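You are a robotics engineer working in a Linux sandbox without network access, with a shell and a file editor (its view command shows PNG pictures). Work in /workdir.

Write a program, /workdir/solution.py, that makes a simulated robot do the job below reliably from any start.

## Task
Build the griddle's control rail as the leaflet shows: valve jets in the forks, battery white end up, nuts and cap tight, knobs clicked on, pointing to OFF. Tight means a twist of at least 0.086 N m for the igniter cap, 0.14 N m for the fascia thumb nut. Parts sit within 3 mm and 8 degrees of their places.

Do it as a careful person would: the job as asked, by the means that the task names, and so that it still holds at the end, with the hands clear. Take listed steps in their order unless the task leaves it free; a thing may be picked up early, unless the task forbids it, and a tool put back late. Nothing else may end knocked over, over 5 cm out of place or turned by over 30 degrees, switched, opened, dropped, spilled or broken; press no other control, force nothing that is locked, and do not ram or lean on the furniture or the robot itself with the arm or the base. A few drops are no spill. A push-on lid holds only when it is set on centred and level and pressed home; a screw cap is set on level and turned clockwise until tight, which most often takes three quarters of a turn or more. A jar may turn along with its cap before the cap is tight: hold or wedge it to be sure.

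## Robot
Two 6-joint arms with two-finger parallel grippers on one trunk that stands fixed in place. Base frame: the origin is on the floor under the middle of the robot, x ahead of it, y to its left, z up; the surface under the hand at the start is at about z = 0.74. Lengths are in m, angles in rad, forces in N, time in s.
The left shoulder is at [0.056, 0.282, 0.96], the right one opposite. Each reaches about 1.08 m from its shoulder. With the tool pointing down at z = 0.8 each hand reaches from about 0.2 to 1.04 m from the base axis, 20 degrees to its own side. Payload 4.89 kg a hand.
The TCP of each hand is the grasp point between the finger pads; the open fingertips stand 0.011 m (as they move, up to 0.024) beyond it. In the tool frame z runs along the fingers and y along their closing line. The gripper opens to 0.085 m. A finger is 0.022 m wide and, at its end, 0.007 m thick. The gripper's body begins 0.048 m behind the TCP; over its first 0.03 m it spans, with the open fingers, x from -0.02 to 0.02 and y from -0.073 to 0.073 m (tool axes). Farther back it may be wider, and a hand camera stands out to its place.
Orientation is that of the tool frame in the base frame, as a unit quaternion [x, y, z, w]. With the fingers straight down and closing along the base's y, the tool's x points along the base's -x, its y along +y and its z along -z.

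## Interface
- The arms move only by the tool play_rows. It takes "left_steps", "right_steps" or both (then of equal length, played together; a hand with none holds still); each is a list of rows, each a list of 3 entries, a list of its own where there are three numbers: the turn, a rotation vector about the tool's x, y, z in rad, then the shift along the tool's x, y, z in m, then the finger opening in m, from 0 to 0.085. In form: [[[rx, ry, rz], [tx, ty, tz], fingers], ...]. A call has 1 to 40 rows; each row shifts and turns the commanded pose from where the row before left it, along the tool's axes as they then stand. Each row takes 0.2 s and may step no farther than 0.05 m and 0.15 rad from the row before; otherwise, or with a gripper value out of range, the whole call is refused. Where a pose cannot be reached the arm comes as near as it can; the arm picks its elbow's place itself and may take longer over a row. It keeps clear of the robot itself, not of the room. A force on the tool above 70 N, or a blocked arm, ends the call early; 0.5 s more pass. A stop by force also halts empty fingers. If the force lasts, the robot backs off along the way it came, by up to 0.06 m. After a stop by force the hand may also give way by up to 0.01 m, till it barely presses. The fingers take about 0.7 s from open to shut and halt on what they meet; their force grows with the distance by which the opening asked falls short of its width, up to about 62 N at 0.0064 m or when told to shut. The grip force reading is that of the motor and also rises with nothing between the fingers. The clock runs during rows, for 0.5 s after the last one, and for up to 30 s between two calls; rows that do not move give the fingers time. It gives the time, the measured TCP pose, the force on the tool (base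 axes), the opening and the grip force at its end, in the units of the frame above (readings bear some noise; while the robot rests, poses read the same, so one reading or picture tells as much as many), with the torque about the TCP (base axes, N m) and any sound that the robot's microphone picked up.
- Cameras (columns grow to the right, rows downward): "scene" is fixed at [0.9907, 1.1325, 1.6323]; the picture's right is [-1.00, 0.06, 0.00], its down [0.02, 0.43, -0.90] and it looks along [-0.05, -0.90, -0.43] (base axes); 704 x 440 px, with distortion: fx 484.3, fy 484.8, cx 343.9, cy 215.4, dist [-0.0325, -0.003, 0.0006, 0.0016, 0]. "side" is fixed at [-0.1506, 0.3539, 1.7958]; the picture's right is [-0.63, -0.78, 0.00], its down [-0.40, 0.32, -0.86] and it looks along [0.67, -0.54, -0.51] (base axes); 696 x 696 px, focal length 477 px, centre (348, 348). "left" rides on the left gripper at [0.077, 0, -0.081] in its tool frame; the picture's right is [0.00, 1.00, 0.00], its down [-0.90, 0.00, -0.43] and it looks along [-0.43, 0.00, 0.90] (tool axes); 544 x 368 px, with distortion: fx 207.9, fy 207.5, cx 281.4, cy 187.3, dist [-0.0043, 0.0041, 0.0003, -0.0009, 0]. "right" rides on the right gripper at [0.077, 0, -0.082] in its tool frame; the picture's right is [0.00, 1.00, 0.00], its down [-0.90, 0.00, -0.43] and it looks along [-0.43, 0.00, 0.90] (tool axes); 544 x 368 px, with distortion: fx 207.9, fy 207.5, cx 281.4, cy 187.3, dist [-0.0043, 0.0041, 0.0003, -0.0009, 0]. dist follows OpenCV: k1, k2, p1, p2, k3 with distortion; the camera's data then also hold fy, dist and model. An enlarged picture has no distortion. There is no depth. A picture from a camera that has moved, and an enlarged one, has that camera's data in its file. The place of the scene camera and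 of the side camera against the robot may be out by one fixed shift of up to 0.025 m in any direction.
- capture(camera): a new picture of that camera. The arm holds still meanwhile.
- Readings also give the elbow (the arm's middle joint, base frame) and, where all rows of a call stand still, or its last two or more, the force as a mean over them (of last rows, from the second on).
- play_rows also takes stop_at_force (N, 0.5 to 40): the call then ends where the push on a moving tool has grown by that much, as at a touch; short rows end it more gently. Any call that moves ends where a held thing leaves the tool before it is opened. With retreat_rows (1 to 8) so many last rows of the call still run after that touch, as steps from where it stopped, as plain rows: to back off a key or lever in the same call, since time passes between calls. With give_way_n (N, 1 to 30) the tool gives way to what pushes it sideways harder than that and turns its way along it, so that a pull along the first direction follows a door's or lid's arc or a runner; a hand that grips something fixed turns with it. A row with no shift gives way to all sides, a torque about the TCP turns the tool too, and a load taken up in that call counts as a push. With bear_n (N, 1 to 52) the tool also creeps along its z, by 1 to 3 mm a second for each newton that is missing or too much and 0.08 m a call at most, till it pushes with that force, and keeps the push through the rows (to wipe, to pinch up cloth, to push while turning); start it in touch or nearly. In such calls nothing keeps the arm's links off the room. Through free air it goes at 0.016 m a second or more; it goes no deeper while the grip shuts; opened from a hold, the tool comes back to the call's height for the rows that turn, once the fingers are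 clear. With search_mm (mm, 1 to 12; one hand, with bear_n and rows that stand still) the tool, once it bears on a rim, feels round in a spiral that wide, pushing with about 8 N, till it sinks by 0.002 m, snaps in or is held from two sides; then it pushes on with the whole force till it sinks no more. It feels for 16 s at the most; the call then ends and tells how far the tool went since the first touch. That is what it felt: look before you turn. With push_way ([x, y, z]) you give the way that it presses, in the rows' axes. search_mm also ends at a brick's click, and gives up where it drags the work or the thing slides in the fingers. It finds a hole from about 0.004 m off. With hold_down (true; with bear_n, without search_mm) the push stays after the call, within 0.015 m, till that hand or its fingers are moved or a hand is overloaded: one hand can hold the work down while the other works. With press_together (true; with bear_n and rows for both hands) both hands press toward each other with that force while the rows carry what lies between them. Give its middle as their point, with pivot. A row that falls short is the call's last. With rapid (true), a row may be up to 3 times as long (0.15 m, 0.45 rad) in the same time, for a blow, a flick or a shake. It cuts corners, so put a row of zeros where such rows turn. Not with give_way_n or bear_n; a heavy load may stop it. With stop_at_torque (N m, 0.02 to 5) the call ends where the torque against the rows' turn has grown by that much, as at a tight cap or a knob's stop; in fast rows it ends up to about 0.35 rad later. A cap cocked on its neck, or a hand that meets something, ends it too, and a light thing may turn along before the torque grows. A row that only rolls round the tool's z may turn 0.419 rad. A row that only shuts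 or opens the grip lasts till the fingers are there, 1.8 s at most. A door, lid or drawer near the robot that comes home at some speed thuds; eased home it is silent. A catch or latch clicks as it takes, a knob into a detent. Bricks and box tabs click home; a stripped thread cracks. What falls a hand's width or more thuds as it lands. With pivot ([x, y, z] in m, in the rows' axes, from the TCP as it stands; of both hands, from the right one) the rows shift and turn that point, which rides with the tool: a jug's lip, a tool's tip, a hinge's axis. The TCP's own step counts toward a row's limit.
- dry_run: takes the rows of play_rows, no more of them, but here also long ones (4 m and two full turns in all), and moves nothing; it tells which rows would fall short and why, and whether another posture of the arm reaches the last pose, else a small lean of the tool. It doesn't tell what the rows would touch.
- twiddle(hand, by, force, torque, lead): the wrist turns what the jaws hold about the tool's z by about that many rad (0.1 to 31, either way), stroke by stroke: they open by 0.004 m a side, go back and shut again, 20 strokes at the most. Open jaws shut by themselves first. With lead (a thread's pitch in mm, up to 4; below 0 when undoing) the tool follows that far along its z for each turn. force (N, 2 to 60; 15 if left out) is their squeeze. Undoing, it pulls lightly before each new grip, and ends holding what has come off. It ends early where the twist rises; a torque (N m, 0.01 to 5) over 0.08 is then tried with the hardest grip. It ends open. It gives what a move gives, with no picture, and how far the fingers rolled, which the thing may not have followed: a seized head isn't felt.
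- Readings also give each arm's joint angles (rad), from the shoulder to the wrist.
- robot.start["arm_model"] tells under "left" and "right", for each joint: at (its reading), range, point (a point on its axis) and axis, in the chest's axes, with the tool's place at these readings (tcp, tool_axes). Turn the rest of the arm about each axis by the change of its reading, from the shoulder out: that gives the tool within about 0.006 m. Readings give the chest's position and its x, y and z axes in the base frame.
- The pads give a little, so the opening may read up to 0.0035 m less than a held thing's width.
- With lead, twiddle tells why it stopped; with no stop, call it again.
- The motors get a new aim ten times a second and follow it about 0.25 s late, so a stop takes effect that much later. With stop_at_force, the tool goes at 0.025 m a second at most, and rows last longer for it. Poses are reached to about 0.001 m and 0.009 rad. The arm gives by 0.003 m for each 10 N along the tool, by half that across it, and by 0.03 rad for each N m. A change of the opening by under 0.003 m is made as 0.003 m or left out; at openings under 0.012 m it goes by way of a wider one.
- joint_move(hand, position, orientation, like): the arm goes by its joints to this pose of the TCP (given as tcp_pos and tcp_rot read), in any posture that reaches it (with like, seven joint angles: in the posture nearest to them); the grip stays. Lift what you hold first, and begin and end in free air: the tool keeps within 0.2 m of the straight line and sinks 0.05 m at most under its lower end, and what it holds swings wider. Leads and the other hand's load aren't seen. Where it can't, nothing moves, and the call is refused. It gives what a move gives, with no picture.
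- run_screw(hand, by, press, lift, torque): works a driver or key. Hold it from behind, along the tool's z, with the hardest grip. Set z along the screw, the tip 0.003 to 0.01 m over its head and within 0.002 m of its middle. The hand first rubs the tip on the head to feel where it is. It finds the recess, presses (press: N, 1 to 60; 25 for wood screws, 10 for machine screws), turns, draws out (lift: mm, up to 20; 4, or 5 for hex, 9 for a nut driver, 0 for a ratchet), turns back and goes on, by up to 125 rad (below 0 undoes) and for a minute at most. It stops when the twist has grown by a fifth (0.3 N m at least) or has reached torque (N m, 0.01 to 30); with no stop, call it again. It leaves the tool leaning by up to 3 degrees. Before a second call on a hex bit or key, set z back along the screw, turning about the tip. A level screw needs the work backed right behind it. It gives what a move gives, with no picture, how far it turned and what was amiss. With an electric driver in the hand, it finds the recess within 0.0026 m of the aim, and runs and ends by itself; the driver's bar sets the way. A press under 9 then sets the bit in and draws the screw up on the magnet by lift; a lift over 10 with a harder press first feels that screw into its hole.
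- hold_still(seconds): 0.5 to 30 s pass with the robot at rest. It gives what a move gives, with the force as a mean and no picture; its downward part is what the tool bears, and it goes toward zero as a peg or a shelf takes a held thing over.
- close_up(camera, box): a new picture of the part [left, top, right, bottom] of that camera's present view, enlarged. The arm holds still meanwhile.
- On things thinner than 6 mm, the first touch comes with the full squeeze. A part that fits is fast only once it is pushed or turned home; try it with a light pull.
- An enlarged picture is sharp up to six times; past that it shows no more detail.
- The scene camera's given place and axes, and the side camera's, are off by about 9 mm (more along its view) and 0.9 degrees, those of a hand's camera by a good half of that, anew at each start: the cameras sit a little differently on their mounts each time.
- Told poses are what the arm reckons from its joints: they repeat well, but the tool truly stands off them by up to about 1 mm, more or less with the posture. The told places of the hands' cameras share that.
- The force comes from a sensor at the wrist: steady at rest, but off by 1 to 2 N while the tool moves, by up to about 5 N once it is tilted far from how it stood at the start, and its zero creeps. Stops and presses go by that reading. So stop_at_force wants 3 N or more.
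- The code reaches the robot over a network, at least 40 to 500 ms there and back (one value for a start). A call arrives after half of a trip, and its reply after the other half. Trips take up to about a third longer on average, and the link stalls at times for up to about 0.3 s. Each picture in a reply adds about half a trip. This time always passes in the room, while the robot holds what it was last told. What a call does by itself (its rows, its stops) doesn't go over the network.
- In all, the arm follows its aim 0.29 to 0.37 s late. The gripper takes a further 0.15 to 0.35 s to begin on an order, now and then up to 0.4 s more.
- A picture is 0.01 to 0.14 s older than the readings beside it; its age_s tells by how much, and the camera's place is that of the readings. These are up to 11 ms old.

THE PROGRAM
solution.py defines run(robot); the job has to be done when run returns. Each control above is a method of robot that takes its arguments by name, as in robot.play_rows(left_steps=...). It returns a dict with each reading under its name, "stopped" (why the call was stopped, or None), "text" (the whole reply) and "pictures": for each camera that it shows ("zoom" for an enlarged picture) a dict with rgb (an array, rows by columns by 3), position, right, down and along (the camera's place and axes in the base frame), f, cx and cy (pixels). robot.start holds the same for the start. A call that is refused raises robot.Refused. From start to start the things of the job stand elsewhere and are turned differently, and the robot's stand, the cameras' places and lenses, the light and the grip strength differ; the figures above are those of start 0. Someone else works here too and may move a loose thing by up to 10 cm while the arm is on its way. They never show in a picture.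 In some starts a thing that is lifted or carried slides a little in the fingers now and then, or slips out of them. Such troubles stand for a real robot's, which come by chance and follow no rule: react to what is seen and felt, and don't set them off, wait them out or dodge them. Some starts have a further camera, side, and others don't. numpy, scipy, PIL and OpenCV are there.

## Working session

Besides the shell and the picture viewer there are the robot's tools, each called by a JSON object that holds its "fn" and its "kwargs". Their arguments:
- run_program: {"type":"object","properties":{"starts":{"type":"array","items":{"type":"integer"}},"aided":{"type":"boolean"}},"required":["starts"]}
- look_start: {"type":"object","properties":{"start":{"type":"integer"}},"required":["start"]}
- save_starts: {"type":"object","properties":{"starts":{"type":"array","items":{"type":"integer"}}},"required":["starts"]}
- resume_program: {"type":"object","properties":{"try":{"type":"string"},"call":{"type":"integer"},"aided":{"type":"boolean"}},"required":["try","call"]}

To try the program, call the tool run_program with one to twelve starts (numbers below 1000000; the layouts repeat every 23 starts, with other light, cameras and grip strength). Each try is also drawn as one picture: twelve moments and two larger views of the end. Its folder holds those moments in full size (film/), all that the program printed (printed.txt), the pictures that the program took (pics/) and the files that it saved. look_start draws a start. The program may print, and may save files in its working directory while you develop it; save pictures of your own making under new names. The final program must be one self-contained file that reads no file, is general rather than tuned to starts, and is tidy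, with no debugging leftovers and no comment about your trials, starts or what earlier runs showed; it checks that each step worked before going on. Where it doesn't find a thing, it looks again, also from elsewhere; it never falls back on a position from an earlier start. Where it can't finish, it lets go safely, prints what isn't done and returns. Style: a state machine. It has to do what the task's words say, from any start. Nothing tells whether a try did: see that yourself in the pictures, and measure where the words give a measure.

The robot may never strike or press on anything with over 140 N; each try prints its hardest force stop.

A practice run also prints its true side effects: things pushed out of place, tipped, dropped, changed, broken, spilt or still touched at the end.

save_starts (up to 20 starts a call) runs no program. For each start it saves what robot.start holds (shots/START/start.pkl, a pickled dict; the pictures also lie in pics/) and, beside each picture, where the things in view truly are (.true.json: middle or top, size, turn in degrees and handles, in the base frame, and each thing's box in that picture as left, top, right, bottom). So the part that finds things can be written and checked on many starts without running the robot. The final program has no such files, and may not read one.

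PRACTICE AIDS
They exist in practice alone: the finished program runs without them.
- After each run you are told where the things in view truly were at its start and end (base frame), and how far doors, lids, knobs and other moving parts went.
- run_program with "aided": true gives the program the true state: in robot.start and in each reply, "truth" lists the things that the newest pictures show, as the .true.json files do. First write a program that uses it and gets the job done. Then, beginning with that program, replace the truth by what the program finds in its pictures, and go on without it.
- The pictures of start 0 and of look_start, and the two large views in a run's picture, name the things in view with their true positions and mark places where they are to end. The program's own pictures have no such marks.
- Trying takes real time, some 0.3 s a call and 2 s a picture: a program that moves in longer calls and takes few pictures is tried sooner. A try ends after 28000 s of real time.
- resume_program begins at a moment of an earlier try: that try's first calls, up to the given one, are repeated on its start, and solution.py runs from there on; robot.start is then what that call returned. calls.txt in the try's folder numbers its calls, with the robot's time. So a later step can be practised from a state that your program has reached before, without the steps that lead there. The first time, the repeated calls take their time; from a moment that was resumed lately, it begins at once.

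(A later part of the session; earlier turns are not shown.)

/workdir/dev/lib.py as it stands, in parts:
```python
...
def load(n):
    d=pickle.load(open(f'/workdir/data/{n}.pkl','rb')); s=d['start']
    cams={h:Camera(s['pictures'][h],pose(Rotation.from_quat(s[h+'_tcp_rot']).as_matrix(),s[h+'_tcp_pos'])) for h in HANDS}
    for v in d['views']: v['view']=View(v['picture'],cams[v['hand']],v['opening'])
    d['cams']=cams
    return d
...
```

{"fn": "run_program", "kwargs": {"starts": [230,231,232,233,234,235,236,237,238,239,240,241]}}

```text
start 230: the program ran to its end; ended at 1199 s after 477 calls; force stops 0; side effects: none; picture: runs/053_start230/film.png
truly, at the start (base frame, m): gas valve middle [0.934, 0.297, 0.783], turned -42.0 degrees; gas valve middle [0.751, 0.214, 0.783], turned 58.0 degrees; gas valve middle [0.658, 0.285, 0.783], turned 84.0 degrees; gas valve middle [0.839, 0.268, 0.783], turned 95.0 degrees; igniter barrel middle [0.699, 0.148, 0.778], turned -30.0 degrees; igniter battery middle [0.636, 0.017, 0.765], turned -115.0 degrees; control fascia middle [0.925, -0.065, 0.757], turned -90.0 degrees; burner knob middle [0.744, -0.505, 0.753], turned 88.0 degrees; burner knob middle [0.67, -0.471, 0.765], turned 120.0 degrees; burner knob middle [0.894, -0.357, 0.765], turned -160.0 degrees; burner knob middle [0.772, -0.454, 0.765], turned -91.0 degrees; igniter cap middle [0.608, -0.164, 0.754], turned -98.0 degrees; fascia thumb nut middle [0.631, -0.22, 0.747], turned 64.0 degrees; fascia thumb nut middle [0.67, -0.247, 0.759], turned -84.0 degrees; gas rail middle [0.795, -0.052, 0.798], turned -90.0 degrees
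truly, at the end (base frame, m): gas valve middle [0.81, 0.016, 0.823], turned -89.0 degrees; gas valve middle [0.81, 0.08, 0.823], turned -90.0 degrees; gas valve middle [0.81, -0.21, 0.823], turned -90.0 degrees; gas valve middle [0.81, -0.145, 0.823], turned -90.0 degrees; igniter barrel middle [0.795, -0.065, 0.818], turned -92.0 degrees; igniter battery middle [0.795, -0.064, 0.829], turned -127.0 degrees; control fascia middle [0.796, -0.064, 0.824], turned -90.0 degrees; burner knob middle [0.796, 0.015, 0.846], turned -90.0 degrees; burner knob middle [0.796, 0.08, 0.846], turned -90.0 degrees; burner knob middle [0.796, -0.21, 0.846], turned -90.0 degrees; burner knob middle [0.796, -0.145, 0.846], turned -90.0 degrees; igniter cap middle [0.795, -0.065, 0.848], turned -134.0 degrees; fascia thumb nut middle [0.795, -0.26, 0.837], turned 33.0 degrees; fascia thumb nut middle [0.795, 0.13, 0.837], turned -85.0 degrees
pick: the barrel is not where it was
The control rail is built.

start 231: the program ran to its end; ended at 1286 s after 504 calls; force stops 0; side effects: none; picture: runs/053_start231/film.png
truly, at the start (base frame, m): gas valve middle [0.713, 0.313, 0.783], turned 74.0 degrees; gas valve middle [0.97, 0.321, 0.783], turned -27.0 degrees; gas valve middle [0.731, 0.172, 0.783], turned 88.0 degrees; gas valve middle [0.915, 0.395, 0.783], turned -11.0 degrees; igniter barrel middle [0.804, 0.339, 0.778], turned -104.0 degrees; igniter battery middle [0.657, -0.087, 0.765], turned 153.0 degrees; control fascia middle [0.975, -0.015, 0.757], turned -90.0 degrees; burner knob middle [0.669, -0.297, 0.753], turned -26.0 degrees; burner knob middle [0.781, -0.301, 0.765], turned 13.0 degrees; burner knob middle [0.934, -0.371,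 0.765], turned 159.0 degrees; burner knob middle [0.84, -0.405, 0.765], turned -80.0 degrees; igniter cap middle [0.709, -0.062, 0.766], turned -108.0 degrees; fascia thumb nut middle [0.657, -0.028, 0.747], turned 150.0 degrees; fascia thumb nut middle [0.74, -0.2, 0.759], turned -90.0 degrees
truly, at the end (base frame, m): gas valve middle [0.86, 0.065, 0.823], turned -90.0 degrees; gas valve middle [0.86, -0.096, 0.823], turned -90.0 degrees; gas valve middle [0.86, -0.16, 0.823], turned -90.0 degrees; gas valve middle [0.86, 0.129, 0.823], turned -91.0 degrees; igniter barrel middle [0.845, -0.015, 0.818], turned 178.0 degrees; igniter battery middle [0.845, -0.015, 0.829], turned 134.0 degrees; control fascia middle [0.846, -0.016, 0.824], turned -90.0 degrees; burner knob middle [0.846, 0.129, 0.846], turned -92.0 degrees; burner knob middle [0.846, -0.096, 0.846], turned -91.0 degrees; burner knob middle [0.846, 0.065, 0.846], turned -91.0 degrees; burner knob middle [0.846, -0.16, 0.846], turned -90.0 degrees; igniter cap middle [0.845, -0.015, 0.848], turned -142.0 degrees; fascia thumb nut middle [0.845, 0.18, 0.837], turned 152.0 degrees; fascia thumb nut middle [0.845, -0.21, 0.837], turned -123.0 degrees
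line_up: the fascia slipped from the fingers
The control rail is built.

start 232: the program ran to its end; ended at 1142 s after 439 calls; force stops 0; side effects: none; picture: runs/053_start232/film.png
truly, at the start (base frame, m): gas valve middle [0.894, 0.22, 0.783], turned 30.0 degrees; gas valve middle [0.711, 0.277, 0.783], turned -176.0 degrees; gas valve middle [0.693, 0.104, 0.783], turned -55.0 degrees; gas valve middle [0.774, 0.275, 0.783], turned 21.0 degrees; igniter barrel middle [0.712, -0.026, 0.778], turned 55.0 degrees; igniter battery middle [0.708, -0.1, 0.777], turned 168.0 degrees; control fascia middle [0.925, -0.115, 0.757], turned -90.0 degrees; burner knob middle [0.662, -0.521, 0.765], turned -147.0 degrees; burner knob middle [0.703, -0.331, 0.765], turned -41.0 degrees; burner knob middle [0.876, -0.508, 0.765], turned -52.0 degrees; burner knob middle [0.919, -0.447, 0.765], turned 166.0 degrees; igniter cap middle [0.606, -0.162, 0.754], turned 72.0 degrees; fascia thumb nut middle [0.626, -0.086, 0.747], turned 157.0 degrees; fascia thumb nut middle [0.664, -0.011, 0.759], turned 77.0 degrees
truly, at the end (base frame, m): gas valve middle [0.81, -0.035, 0.823], turned -90.0 degrees; gas valve middle [0.811, -0.195, 0.823], turned -89.0 degrees; gas valve middle [0.81, -0.26, 0.823], turned -90.0 degrees; gas valve middle [0.81, 0.03, 0.823], turned -90.0 degrees; igniter barrel middle [0.795, -0.115, 0.818], turned -2.0 degrees; igniter battery middle [0.795, -0.115, 0.829], turned 169.0 degrees; control fascia middle [0.796, -0.115, 0.824], turned -90.0 degrees; burner knob middle [0.796, -0.26, 0.846], turned -89.0 degrees; burner knob middle [0.796, -0.035, 0.846], turned -90.0 degrees; burner knob middle [0.795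, 0.03, 0.846], turned -90.0 degrees; burner knob middle [0.796, -0.195, 0.846], turned -91.0 degrees; igniter cap middle [0.795, -0.115, 0.848], turned 47.0 degrees; fascia thumb nut middle [0.796, -0.31, 0.837], turned 118.0 degrees; fascia thumb nut middle [0.795, 0.08, 0.837], turned 76.0 degrees
The control rail is built.

start 233: the program ran to its end; ended at 1384 s after 525 calls; force stops 0; side effects: none; picture: runs/053_start233/film.png
truly, at the start (base frame, m): gas valve middle [0.663, 0.076, 0.783], turned 102.0 degrees; gas valve middle [0.927, 0.276, 0.783], turned 121.0 degrees; gas valve middle [0.658, 0.382, 0.783], turned 136.0 degrees; gas valve middle [0.813, 0.291, 0.767], turned 68.0 degrees; igniter barrel middle [0.655, 0.305, 0.778], turned -13.0 degrees; igniter battery middle [0.617, -0.027, 0.765], turned -152.0 degrees; control fascia middle [0.925, -0.015, 0.757], turned -90.0 degrees; burner knob middle [0.606, -0.292, 0.753], turned -108.0 degrees; burner knob middle [0.774, -0.468, 0.753], turned 156.0 degrees; burner knob middle [0.869, -0.33, 0.765], turned 99.0 degrees; burner knob middle [0.755, -0.292, 0.765], turned 135.0 degrees; igniter cap middle [0.599, -0.113, 0.754], turned 24.0 degrees; fascia thumb nut middle [0.636, 0.018, 0.75], turned -92.0 degrees; fascia thumb nut middle [0.657, -0.195, 0.759], turned 117.0 degrees; gas rail middle [0.795, -0.002, 0.798], turned -90.0 degrees
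truly, at the end (base frame, m): gas valve middle [0.81, 0.13, 0.823], turned -90.0 degrees; gas valve middle [0.81, -0.096, 0.823], turned -90.0 degrees; gas valve middle [0.811, 0.064, 0.823], turned -90.0 degrees; gas valve middle [0.81, -0.161, 0.823], turned -90.0 degrees; igniter barrel middle [0.795, -0.015, 0.818], turned -2.0 degrees; igniter battery middle [0.795, -0.015, 0.829], turned -154.0 degrees; control fascia middle [0.795, -0.016, 0.824], turned -90.0 degrees; burner knob middle [0.796, 0.13, 0.846], turned -90.0 degrees; burner knob middle [0.796, -0.096, 0.846], turned -89.0 degrees; burner knob middle [0.796, 0.064, 0.846], turned -89.0 degrees; burner knob middle [0.796, -0.161, 0.846], turned -90.0 degrees; igniter cap middle [0.795, -0.015, 0.848], turned 74.0 degrees; fascia thumb nut middle [0.795, -0.21, 0.837], turned -46.0 degrees; fascia thumb nut middle [0.796, 0.18, 0.837], turned 138.0 degrees
The control rail is built.

start 234: the program ran to its end; ended at 1232 s after 469 calls; force stops 0; side effects: none; picture: runs/053_start234/film.png
truly, at the start (base frame, m): gas valve middle [0.823, 0.279, 0.783], turned -121.0 degrees; gas valve middle [0.912, 0.191, 0.783], turned 61.0 degrees; gas valve middle [0.67, 0.132, 0.783], turned 60.0 degrees; gas valve middle [0.763, 0.304, 0.783], turned -21.0 degrees; igniter barrel middle [0.735, 0.208, 0.778], turned 127.0 degrees; igniter battery middle [0.61, -0.146, 0.765], turned 130.0 degrees; control fascia middle [0.961, -0.076, 0.752], turned 92.0 degrees; burner knob middle [0.731, -0.557, 0.753], turned -93.0 degrees; burner knob middle [0.626, -0.457, 0.753], turned -29.0 degrees; burner knob middle [0.879, -0.45, 0.765], turned 141.0 degrees; burner knob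 middle [0.924, -0.38, 0.765], turned 175.0 degrees; igniter cap middle [0.617, -0.276, 0.754], turned 151.0 degrees; fascia thumb nut middle [0.624, -0.233, 0.747], turned 177.0 degrees; fascia thumb nut middle [0.69, -0.3, 0.759], turned -90.0 degrees; gas rail middle [0.795, -0.102, 0.798], turned -90.0 degrees; griddle board middle [0.81, -0.115, 0.753], turned -90.0 degrees
truly, at the end (base frame, m): gas valve middle [0.81, -0.035, 0.823], turned -90.0 degrees; gas valve middle [0.811, -0.195, 0.823], turned -88.0 degrees; gas valve middle [0.81, -0.26, 0.823], turned -90.0 degrees; gas valve middle [0.81, 0.03, 0.823], turned -89.0 degrees; igniter barrel middle [0.795, -0.115, 0.818], turned 88.0 degrees; igniter battery middle [0.795, -0.115, 0.829], turned 140.0 degrees; control fascia middle [0.796, -0.116, 0.824], turned -90.0 degrees; burner knob middle [0.796, -0.035, 0.846], turned -90.0 degrees; burner knob middle [0.796, -0.26, 0.846], turned -90.0 degrees; burner knob middle [0.796, 0.03, 0.846], turned -90.0 degrees; burner knob middle [0.796, -0.195, 0.846], turned -90.0 degrees; igniter cap middle [0.795, -0.115, 0.848], turned 120.0 degrees; fascia thumb nut middle [0.795, 0.08, 0.837], turned 176.0 degrees; fascia thumb nut middle [0.796, -0.31, 0.837], turned -103.0 degrees
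The control rail is built.

start 235: the program ran to its end; ended at 1288 s after 474 calls; force stops 0; side effects: none; picture: runs/053_start235/film.png
truly, at the start (base frame, m): gas valve middle [0.867, 0.33, 0.783], turned -144.0 degrees; gas valve middle [0.787, 0.327, 0.783], turned -76.0 degrees; gas valve middle [0.799, 0.423, 0.783], turned 154.0 degrees; gas valve middle [0.696, 0.154, 0.783], turned 75.0 degrees; igniter barrel middle [0.68, 0.243, 0.778], turned 150.0 degrees; igniter battery middle [0.635, -0.082, 0.765], turned -55.0 degrees; control fascia middle [0.902, 0.073, 0.757], turned 92.0 degrees; burner knob middle [0.617, -0.25, 0.753], turned 176.0 degrees; burner knob middle [0.72, -0.396, 0.76], turned -35.0 degrees; burner knob middle [0.753, -0.298, 0.765], turned -106.0 degrees; burner knob middle [0.839, -0.337, 0.765], turned 47.0 degrees; igniter cap middle [0.679, -0.089, 0.766], turned -41.0 degrees; fascia thumb nut middle [0.626, 0.006, 0.751], turned 92.0 degrees; fascia thumb nut middle [0.69, -0.15, 0.759], turned -90.0 degrees; gas rail middle [0.795, 0.048, 0.798], turned -90.0 degrees; griddle board middle [0.81, 0.035, 0.753], turned -90.0 degrees
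truly, at the end (base frame, m): gas valve middle [0.81, 0.18, 0.823], turned -90.0 degrees; gas valve middle [0.81, 0.115, 0.823], turned -89.0 degrees; gas valve middle [0.81, -0.045, 0.823], turned -90.0 degrees; gas valve middle [0.811, -0.11, 0.823], turned -90.0 degrees; igniter barrel middle [0.795, 0.035, 0.818], turned 88.0 degrees; igniter battery middle [0.795, 0.035, 0.829], turned -62.0 degrees; control fascia middle [0.796, 0.036, 0.824], turned -90.0 degrees; burner knob middle [0.795, 0.18, 0.846], turned -89.0 degrees; burner knob middle [0.796, 0.115, 0.846], turned -91.0 degrees; burner knob middle [0.796, -0.045, 0.846], turned -89.0 degrees; burner knob middle [0.796, -0.11, 0.846], turned -89.0 degrees; igniter cap middle [0.795, 0.035, 0.848], turned -86.0 degrees; fascia thumb nut middle [0.796, -0.16, 0.837], turned 169.0 degrees; fascia thumb nut middle [0.795, 0.23, 0.837], turned -88.0 degrees
pick: the fingers did not close well on the knob
The control rail is built.

start 236: the program ran to its end; ended at 1271 s after 450 calls; force stops 0; side effects: none; picture: runs/053_start236/film.png
truly, at the start (base frame, m): gas valve middle [0.868, 0.283, 0.783], turned -90.0 degrees; gas valve middle [0.645, 0.246, 0.783], turned 50.0 degrees; gas valve middle [0.739, 0.199, 0.783], turned 155.0 degrees; gas valve middle [0.942, 0.195, 0.783], turned 124.0 degrees; igniter barrel middle [0.686, 0.096, 0.778], turned -124.0 degrees; igniter battery middle [0.705, -0.135, 0.777], turned -97.0 degrees; control fascia middle [0.96, -0.139, 0.752], turned 90.0 degrees; burner knob middle [0.844, -0.529, 0.765], turned 13.0 degrees; burner knob middle [0.723, -0.388, 0.765], turned -2.0 degrees; burner knob middle [0.835, -0.391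, 0.765], turned 92.0 degrees; burner knob middle [0.937, -0.407, 0.765], turned 131.0 degrees; igniter cap middle [0.624, -0.141, 0.754], turned 146.0 degrees; fascia thumb nut middle [0.653, -0.073, 0.759], turned -34.0 degrees; fascia thumb nut middle [0.69, -0.3, 0.759], turned -90.0 degrees; gas rail middle [0.795, -0.102, 0.798], turned -90.0 degrees; griddle board middle [0.81, -0.115, 0.753], turned -90.0 degrees
truly, at the end (base frame, m): gas valve middle [0.811, 0.03, 0.823], turned -90.0 degrees; gas valve middle [0.81, -0.26, 0.823], turned -90.0 degrees; gas valve middle [0.811, -0.035, 0.823], turned -90.0 degrees; gas valve middle [0.81, -0.195, 0.823], turned -90.0 degrees; igniter barrel middle [0.795, -0.115, 0.818], turned 178.0 degrees; igniter battery middle [0.795, -0.115, 0.829], turned -103.0 degrees; control fascia middle [0.795, -0.116, 0.824], turned -90.0 degrees; burner knob middle [0.796, -0.26, 0.846], turned -91.0 degrees; burner knob middle [0.796, -0.035, 0.846], turned -90.0 degrees; burner knob middle [0.796, 0.03, 0.846], turned -90.0 degrees; burner knob middle [0.796, -0.195, 0.846], turned -89.0 degrees; igniter cap middle [0.795, -0.115, 0.848], turned 102.0 degrees; fascia thumb nut middle [0.795, -0.31, 0.837], turned -79.0 degrees; fascia thumb nut middle [0.796, 0.08, 0.837], turned -88.0 degrees
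The control rail is built.

start 237: the program ran to its end; ended at 1195 s after 457 calls; force stops 0; side effects: none; picture: runs/053_start237/film.png
truly, at the start (base frame, m): gas valve middle [0.722, 0.266, 0.783], turned -127.0 degrees; gas valve middle [0.929, 0.216, 0.783], turned -61.0 degrees; gas valve middle [0.765, 0.17, 0.783], turned -119.0 degrees; gas valve middle [0.674, 0.154, 0.783], turned 110.0 degrees; igniter barrel middle [0.654, 0.039, 0.778], turned 44.0 degrees; igniter battery middle [0.876, -0.074, 0.777], turned -5.0 degrees; control fascia middle [0.925, -0.115, 0.757], turned -90.0 degrees; burner knob middle [0.812, -0.558, 0.753], turned 122.0 degrees; burner knob middle [0.633, -0.407, 0.759], turned -35.0 degrees; burner knob middle [0.9, -0.456, 0.765], turned 0.0 degrees; burner knob middle [0.743, -0.377, 0.765], turned -67.0 degrees; igniter cap middle [0.607, -0.06, 0.754], turned 173.0 degrees; fascia thumb nut middle [0.634, -0.111, 0.749], turned -64.0 degrees; fascia thumb nut middle [0.677, -0.29, 0.759], turned 16.0 degrees; gas rail middle [0.795, -0.102, 0.798], turned -90.0 degrees; griddle board middle [0.81, -0.115, 0.753], turned -90.0 degrees
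truly, at the end (base frame, m): gas valve middle [0.81, -0.036, 0.823], turned -90.0 degrees; gas valve middle [0.81, 0.029, 0.823], turned -90.0 degrees; gas valve middle [0.81, -0.196, 0.823], turned -90.0 degrees; gas valve middle [0.809, -0.26, 0.823], turned -88.0 degrees; igniter barrel middle [0.795, -0.115, 0.818], turned -2.0 degrees; igniter battery middle [0.795, -0.115, 0.829], turned 7.0 degrees; control fascia middle [0.794, -0.116, 0.824], turned -90.0 degrees; burner knob middle [0.796, 0.029, 0.846], turned -89.0 degrees; burner knob middle [0.795, -0.261, 0.846], turned -92.0 degrees; burner knob middle [0.796, -0.036, 0.846], turned -90.0 degrees; burner knob middle [0.795, -0.195, 0.846], turned -91.0 degrees; igniter cap middle [0.795, -0.115, 0.848], turned 129.0 degrees; fascia thumb nut middle [0.795, -0.31, 0.837], turned -107.0 degrees; fascia thumb nut middle [0.795, 0.08, 0.837], turned 17.0 degrees
The control rail is built.

start 238: the program ran to its end; ended at 1190 s after 462 calls; force stops 0; side effects: none; picture: runs/053_start238/film.png
truly, at the start (base frame, m): gas valve middle [0.687, 0.22, 0.783], turned 64.0 degrees; gas valve middle [0.686, 0.152, 0.783], turned 178.0 degrees; gas valve middle [0.901, 0.172, 0.783], turned 99.0 degrees; gas valve middle [0.751, 0.234, 0.783], turned 8.0 degrees; igniter barrel middle [0.693, 0.097, 0.778], turned -3.0 degrees; igniter battery middle [0.87, -0.096, 0.777], turned 68.0 degrees; control fascia middle [0.925, -0.165, 0.757], turned -90.0 degrees; burner knob middle [0.839, -0.58, 0.765], turned 43.0 degrees; burner knob middle [0.705, -0.582, 0.765], turned 11.0 degrees; burner knob middle [0.766, -0.43, 0.765], turned -174.0 degrees; burner knob middle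 [0.934, -0.448, 0.765], turned -56.0 degrees; igniter cap middle [0.59, -0.308, 0.754], turned -155.0 degrees; fascia thumb nut middle [0.608, -0.234, 0.747], turned 20.0 degrees; fascia thumb nut middle [0.712, -0.344, 0.759], turned 130.0 degrees; gas rail middle [0.795, -0.152, 0.798], turned -90.0 degrees; griddle board middle [0.81, -0.165, 0.753], turned -90.0 degrees
truly, at the end (base frame, m): gas valve middle [0.81, -0.245, 0.823], turned -88.0 degrees; gas valve middle [0.81, -0.311, 0.823], turned -90.0 degrees; gas valve middle [0.811, -0.086, 0.823], turned -90.0 degrees; gas valve middle [0.811, -0.021, 0.823], turned -90.0 degrees; igniter barrel middle [0.796, -0.165, 0.818], turned -92.0 degrees; igniter battery middle [0.795, -0.165, 0.829], turned 69.0 degrees; control fascia middle [0.796, -0.166, 0.824], turned -90.0 degrees; burner knob middle [0.796, -0.086, 0.846], turned -90.0 degrees; burner knob middle [0.796, -0.246, 0.846], turned -91.0 degrees; burner knob middle [0.796, -0.311, 0.846], turned -89.0 degrees; burner knob middle [0.796, -0.02, 0.846], turned -91.0 degrees; igniter cap middle [0.796, -0.165, 0.848], turned 44.0 degrees; fascia thumb nut middle [0.796, 0.03, 0.837], turned 7.0 degrees; fascia thumb nut middle [0.796, -0.36, 0.837], turned 116.0 degrees
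The control rail is built.

start 239: the program ran to its end; ended at 1392 s after 523 calls; force stops 0; side effects: none; picture: runs/053_start239/film.png
truly, at the start (base frame, m): gas valve middle [0.843, 0.263, 0.783], turned 150.0 degrees; gas valve middle [0.987, 0.218, 0.783], turned -131.0 degrees; gas valve middle [0.718, 0.269, 0.783], turned 102.0 degrees; gas valve middle [0.723, 0.098, 0.783], turned -133.0 degrees; igniter barrel middle [0.743, -0.001, 0.778], turned -13.0 degrees; igniter battery middle [0.671, -0.12, 0.765], turned 103.0 degrees; control fascia middle [0.975, -0.115, 0.757], turned -90.0 degrees; burner knob middle [0.775, -0.548, 0.759], turned 160.0 degrees; burner knob middle [0.678, -0.372, 0.758], turned -134.0 degrees; burner knob middle [0.829, -0.384, 0.765], turned -10.0 degrees; burner knob middle [0.917, -0.518, 0.765], turned 162.0 degrees; igniter cap middle [0.73, -0.119, 0.766], turned 31.0 degrees; fascia thumb nut middle [0.679, -0.289, 0.747], turned 61.0 degrees; fascia thumb nut middle [0.74, -0.3, 0.759], turned -90.0 degrees; gas rail middle [0.845, -0.102, 0.798], turned -90.0 degrees
truly, at the end (base frame, m): gas valve middle [0.861, -0.194, 0.823], turned -89.0 degrees; gas valve middle [0.861, -0.035, 0.823], turned -90.0 degrees; gas valve middle [0.861, 0.03, 0.823], turned -90.0 degrees; gas valve middle [0.861, -0.259, 0.823], turned -89.0 degrees; igniter barrel middle [0.846, -0.115, 0.818], turned -92.0 degrees; igniter battery middle [0.846, -0.115, 0.829], turned 115.0 degrees; control fascia middle [0.846, -0.116, 0.824], turned -90.0 degrees; burner knob middle [0.846, -0.26, 0.846], turned -89.0 degrees; burner knob middle [0.846, 0.03, 0.846], turned -90.0 degrees; burner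 knob middle [0.846, -0.035, 0.846], turned -90.0 degrees; burner knob middle [0.846, -0.195, 0.846], turned -90.0 degrees; igniter cap middle [0.846, -0.115, 0.848], turned 0.0 degrees; fascia thumb nut middle [0.846, -0.31, 0.837], turned 25.0 degrees; fascia thumb nut middle [0.845, 0.08, 0.837], turned -1.0 degrees
The control rail is built.

start 240: the program ran to its end; ended at 1203 s after 471 calls; force stops 0; side effects: none; picture: runs/053_start240/film.png
truly, at the start (base frame, m): gas valve middle [0.674, -0.062, 0.783], turned -90.0 degrees; gas valve middle [0.739, 0.167, 0.783], turned 79.0 degrees; gas valve middle [0.66, 0.127, 0.783], turned 140.0 degrees; gas valve middle [0.907, 0.226, 0.783], turned -154.0 degrees; igniter barrel middle [0.796, 0.249, 0.778], turned -138.0 degrees; igniter battery middle [0.607, -0.235, 0.765], turned 130.0 degrees; control fascia middle [0.925, -0.165, 0.757], turned -90.0 degrees; burner knob middle [0.747, -0.594, 0.76], turned 8.0 degrees; burner knob middle [0.719, -0.42, 0.765], turned -74.0 degrees; burner knob middle [0.751, -0.497, 0.765], turned -82.0 degrees; burner knob middle [0.881, -0.453, 0.765], turned 21.0 degrees; igniter cap middle [0.695, -0.287, 0.766], turned -44.0 degrees; fascia thumb nut middle [0.617, -0.187, 0.747], turned -154.0 degrees; fascia thumb nut middle [0.69, -0.35, 0.759], turned -90.0 degrees; gas rail middle [0.795, -0.152, 0.798], turned -90.0 degrees; griddle board middle [0.81, -0.165, 0.753], turned -90.0 degrees
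truly, at the end (base frame, m): gas valve middle [0.811, -0.245, 0.823], turned -90.0 degrees; gas valve middle [0.811, -0.085, 0.823], turned -90.0 degrees; gas valve middle [0.81, -0.31, 0.823], turned -90.0 degrees; gas valve middle [0.811, -0.021, 0.823], turned -90.0 degrees; igniter barrel middle [0.795, -0.165, 0.818], turned 178.0 degrees; igniter battery middle [0.796, -0.165, 0.829], turned 139.0 degrees; control fascia middle [0.795, -0.166, 0.824], turned -90.0 degrees; burner knob middle [0.796, -0.31, 0.846], turned -91.0 degrees; burner knob middle [0.796, -0.021, 0.846], turned -90.0 degrees; burner knob middle [0.796, -0.085, 0.846], turned -90.0 degrees; burner knob middle [0.796, -0.245, 0.846], turned -89.0 degrees; igniter cap middle [0.795, -0.165, 0.848], turned -60.0 degrees; fascia thumb nut middle [0.796, 0.03, 0.837], turned 174.0 degrees; fascia thumb nut middle [0.795, -0.36, 0.837], turned -111.0 degrees
line_up: the knob slipped from the fingers
The control rail is built.

start 241: the program ran to its end; ended at 1310 s after 483 calls; force stops 0; side effects: none; picture: runs/053_start241/film.png
truly, at the start (base frame, m): gas valve middle [0.699, 0.133, 0.783], turned 98.0 degrees; gas valve middle [0.77, 0.239, 0.783], turned 126.0 degrees; gas valve middle [0.882, 0.306, 0.783], turned 107.0 degrees; gas valve middle [0.784, 0.322, 0.783], turned 103.0 degrees; igniter barrel middle [0.691, 0.329, 0.778], turned 4.0 degrees; igniter battery middle [0.62, 0.005, 0.747], turned 88.0 degrees; control fascia middle [0.947, -0.022, 0.757], turned 95.0 degrees; burner knob middle [0.677, -0.493, 0.761], turned -62.0 degrees; burner knob middle [0.634, -0.405, 0.759], turned 87.0 degrees; burner knob middle [0.789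, -0.363, 0.765], turned -143.0 degrees; burner knob middle [0.891, -0.341, 0.765], turned -132.0 degrees; igniter cap middle [0.609, -0.076, 0.754], turned 83.0 degrees; fascia thumb nut middle [0.649, -0.123, 0.759], turned 2.0 degrees; fascia thumb nut middle [0.68, -0.268, 0.759], turned 35.0 degrees; gas rail middle [0.795, -0.052, 0.798], turned -90.0 degrees
truly, at the end (base frame, m): gas valve middle [0.81, -0.21, 0.823], turned -90.0 degrees; gas valve middle [0.81, 0.015, 0.823], turned -90.0 degrees; gas valve middle [0.81, 0.08, 0.823], turned -90.0 degrees; gas valve middle [0.81, -0.145, 0.823], turned -90.0 degrees; igniter barrel middle [0.795, -0.065, 0.818], turned -2.0 degrees; igniter battery middle [0.795, -0.065, 0.829], turned -66.0 degrees; control fascia middle [0.796, -0.066, 0.824], turned -90.0 degrees; burner knob middle [0.796, -0.21, 0.846], turned -90.0 degrees; burner knob middle [0.796, -0.145, 0.846], turned -91.0 degrees; burner knob middle [0.796, 0.08, 0.846], turned -90.0 degrees; burner knob middle [0.796, 0.015, 0.846], turned -90.0 degrees; igniter cap middle [0.795, -0.065, 0.848], turned 46.0 degrees; fascia thumb nut middle [0.795, 0.13, 0.837], turned 1.0 degrees; fascia thumb nut middle [0.795, -0.26, 0.837], turned 15.0 degrees
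pick: the barrel is not where it was
The control rail is built.
```

```bash
cd /workdir; grep -n "trace\|#dev" solution.py; cat > /tmp/b.py <<'EOF'
import glob,json,numpy as np,cv2,sys,re
# for each run: the last zoom picture, before the cap goes on, that looks at the barrel from close
out=[]
for d in sorted(glob.glob('/workdir/runs/%s_start*'%sys.argv[1])):
    fs=sorted(glob.glob(d+'/pics/*_zoom.png'))
    best=None
    for f in fs:
        im=cv2.imread(f); 
        if im is None: continue
    out.append((d,len(fs)))
print(out)
EOF
python3 /tmp/b.py 053; tail -5 runs/053_start241/calls.txt; cat runs/053_start241/pics/$(ls runs/053_start241/pics | grep zoom.json | tail -1)
```

```text
1264:        unlike = all(np.trace(frame[:3, :3].T @ other[:3, :3]) < 2.85 for other in chosen)
[('/workdir/runs/053_start230', 106), ('/workdir/runs/053_start231', 105), ('/workdir/runs/053_start232', 95), ('/workdir/runs/053_start233', 111), ('/workdir/runs/053_start234', 102), ('/workdir/runs/053_start235', 105), ('/workdir/runs/053_start236', 98), ('/workdir/runs/053_start237', 101), ('/workdir/runs/053_start238', 101), ('/workdir/runs/053_start239', 107), ('/workdir/runs/053_start240', 104), ('/workdir/runs/053_start241', 105)]
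479 1302.7 s play_rows
480 1304.6 s play_rows
481 1306.2 s play_rows
482 1306.3 s close_up
483 1310.2 s play_rows
{"position": [0.7177, -0.1954, 1.0125], "right": [0.1901, 0.9818, 0.005], "down": [0.8868, -0.1738, 0.4283], "along": [0.4213, -0.077, -0.9037], "f": 904.0, "cx": 266.7, "cy": 212.9, "age_s": 0.132}
```

View /workdir/runs/053_start241/film.png

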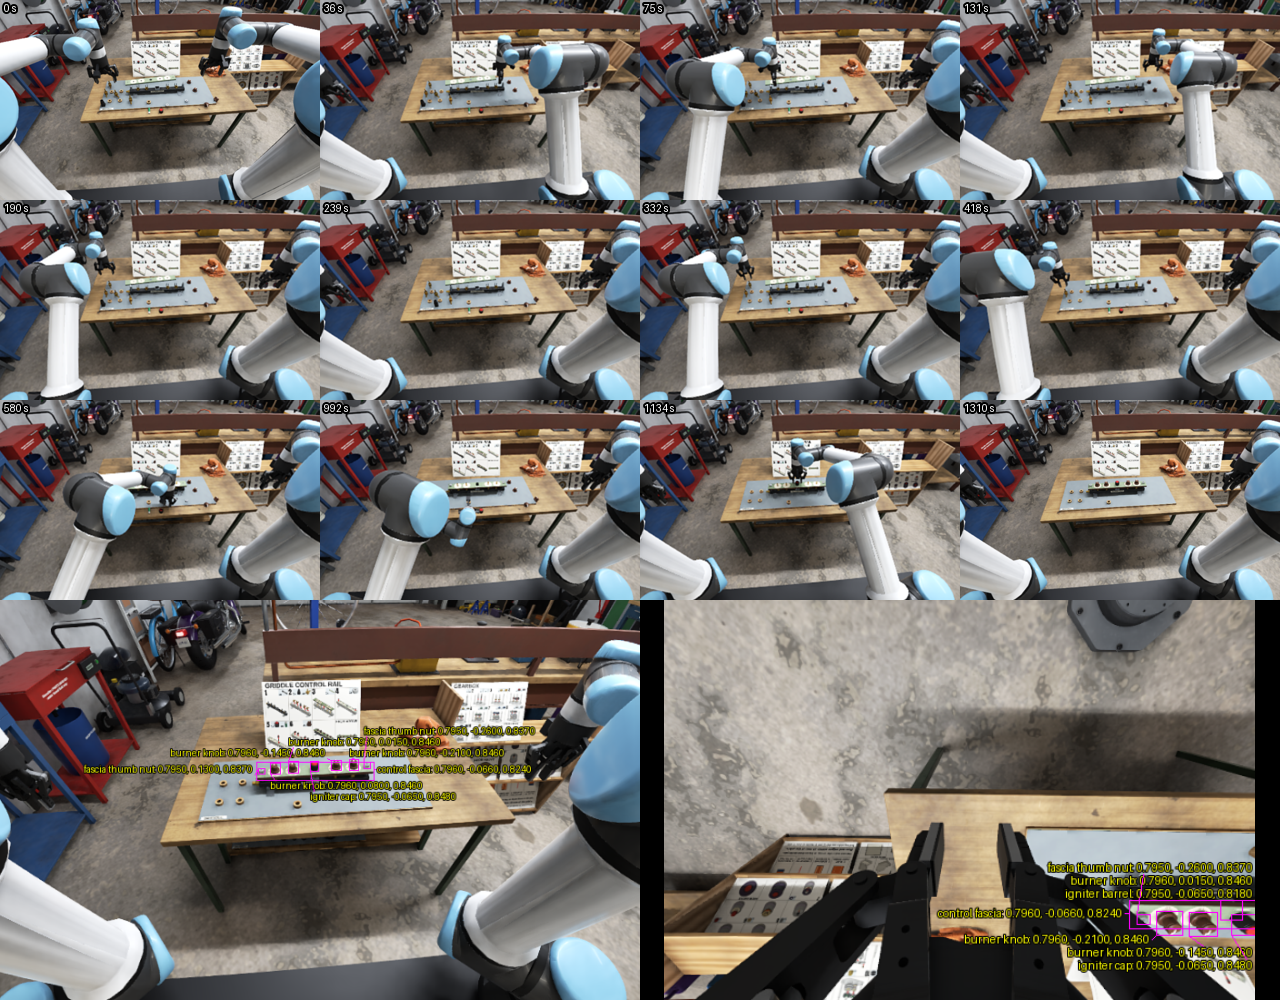

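```bash
cd /workdir; cat > dev/batt.py <<'EOF'
import glob,json,numpy as np,cv2,sys
from PIL import Image
def pics(d):
    for f in sorted(glob.glob(d+'/pics/*_zoom.json')):
        yield f[:-5]+'.png',json.load(open(f))
tiles=[]
for d in sorted(glob.glob('/workdir/runs/%s_start*'%sys.argv[1])):
    ps=list(pics(d))
    # the barrel's place: where the sight lines of the last four knob checks cross z=.846, averaged
    def hit(j,size,z):
        r=np.array(j['along'])+np.array(j['right'])*(size[0]/2-j['cx'])/j['f']+np.array(j['down'])*(size[1]/2-j['cy'])/j['f']
        p=np.array(j['position']); return p+r*(z-p[2])/r[2]
    hs=[(f,j,hit(j,Image.open(f).size,0.84)) for f,j in ps]
    c=np.array([float(v) for v in sys.argv[2+len(tiles)].split(',')]+[0.84])
    near=[(f,j) for f,j,h in hs if np.linalg.norm(h-c)<0.02 and j['position'][2]<1.06]
    row=[]
    for f,j in near[-3:]:
        im=cv2.imread(f); q=c+[0,0,0.012]-j['position']; dz=q@j['along']; u=j['cx']+j['f']*(q@j['right'])/dz; v=j['cy']+j['f']*(q@j['down'])/dz
        s=j['f']*0.028/dz
        M=np.array([[70/s,0,70-u*70/s],[0,70/s,70-v*70/s]]); row.append(cv2.warpAffine(im,M,(140,140)))
    while len(row)<3: row.append(np.zeros((140,140,3),np.uint8))
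    t=np.hstack(row); cv2.putText(t,d[-3:],(3,14),0,0.5,(0,255,255),1); tiles.append(t)
while len(tiles)%3: tiles.append(np.zeros_like(tiles[0]))
cv2.imwrite('/tmp/m.png',np.vstack([np.hstack(tiles[i:i+3]) for i in range(0,len(tiles),3)]))
EOF
python3 dev/batt.py 053 .795,-.065 .845,-.015 .795,-.115 .795,-.015 .795,-.115 .795,.035 .795,-.115 .795,-.115 .795,-.165 .846,-.115 .795,-.165 .795,-.065
```

```text
(no output)
```

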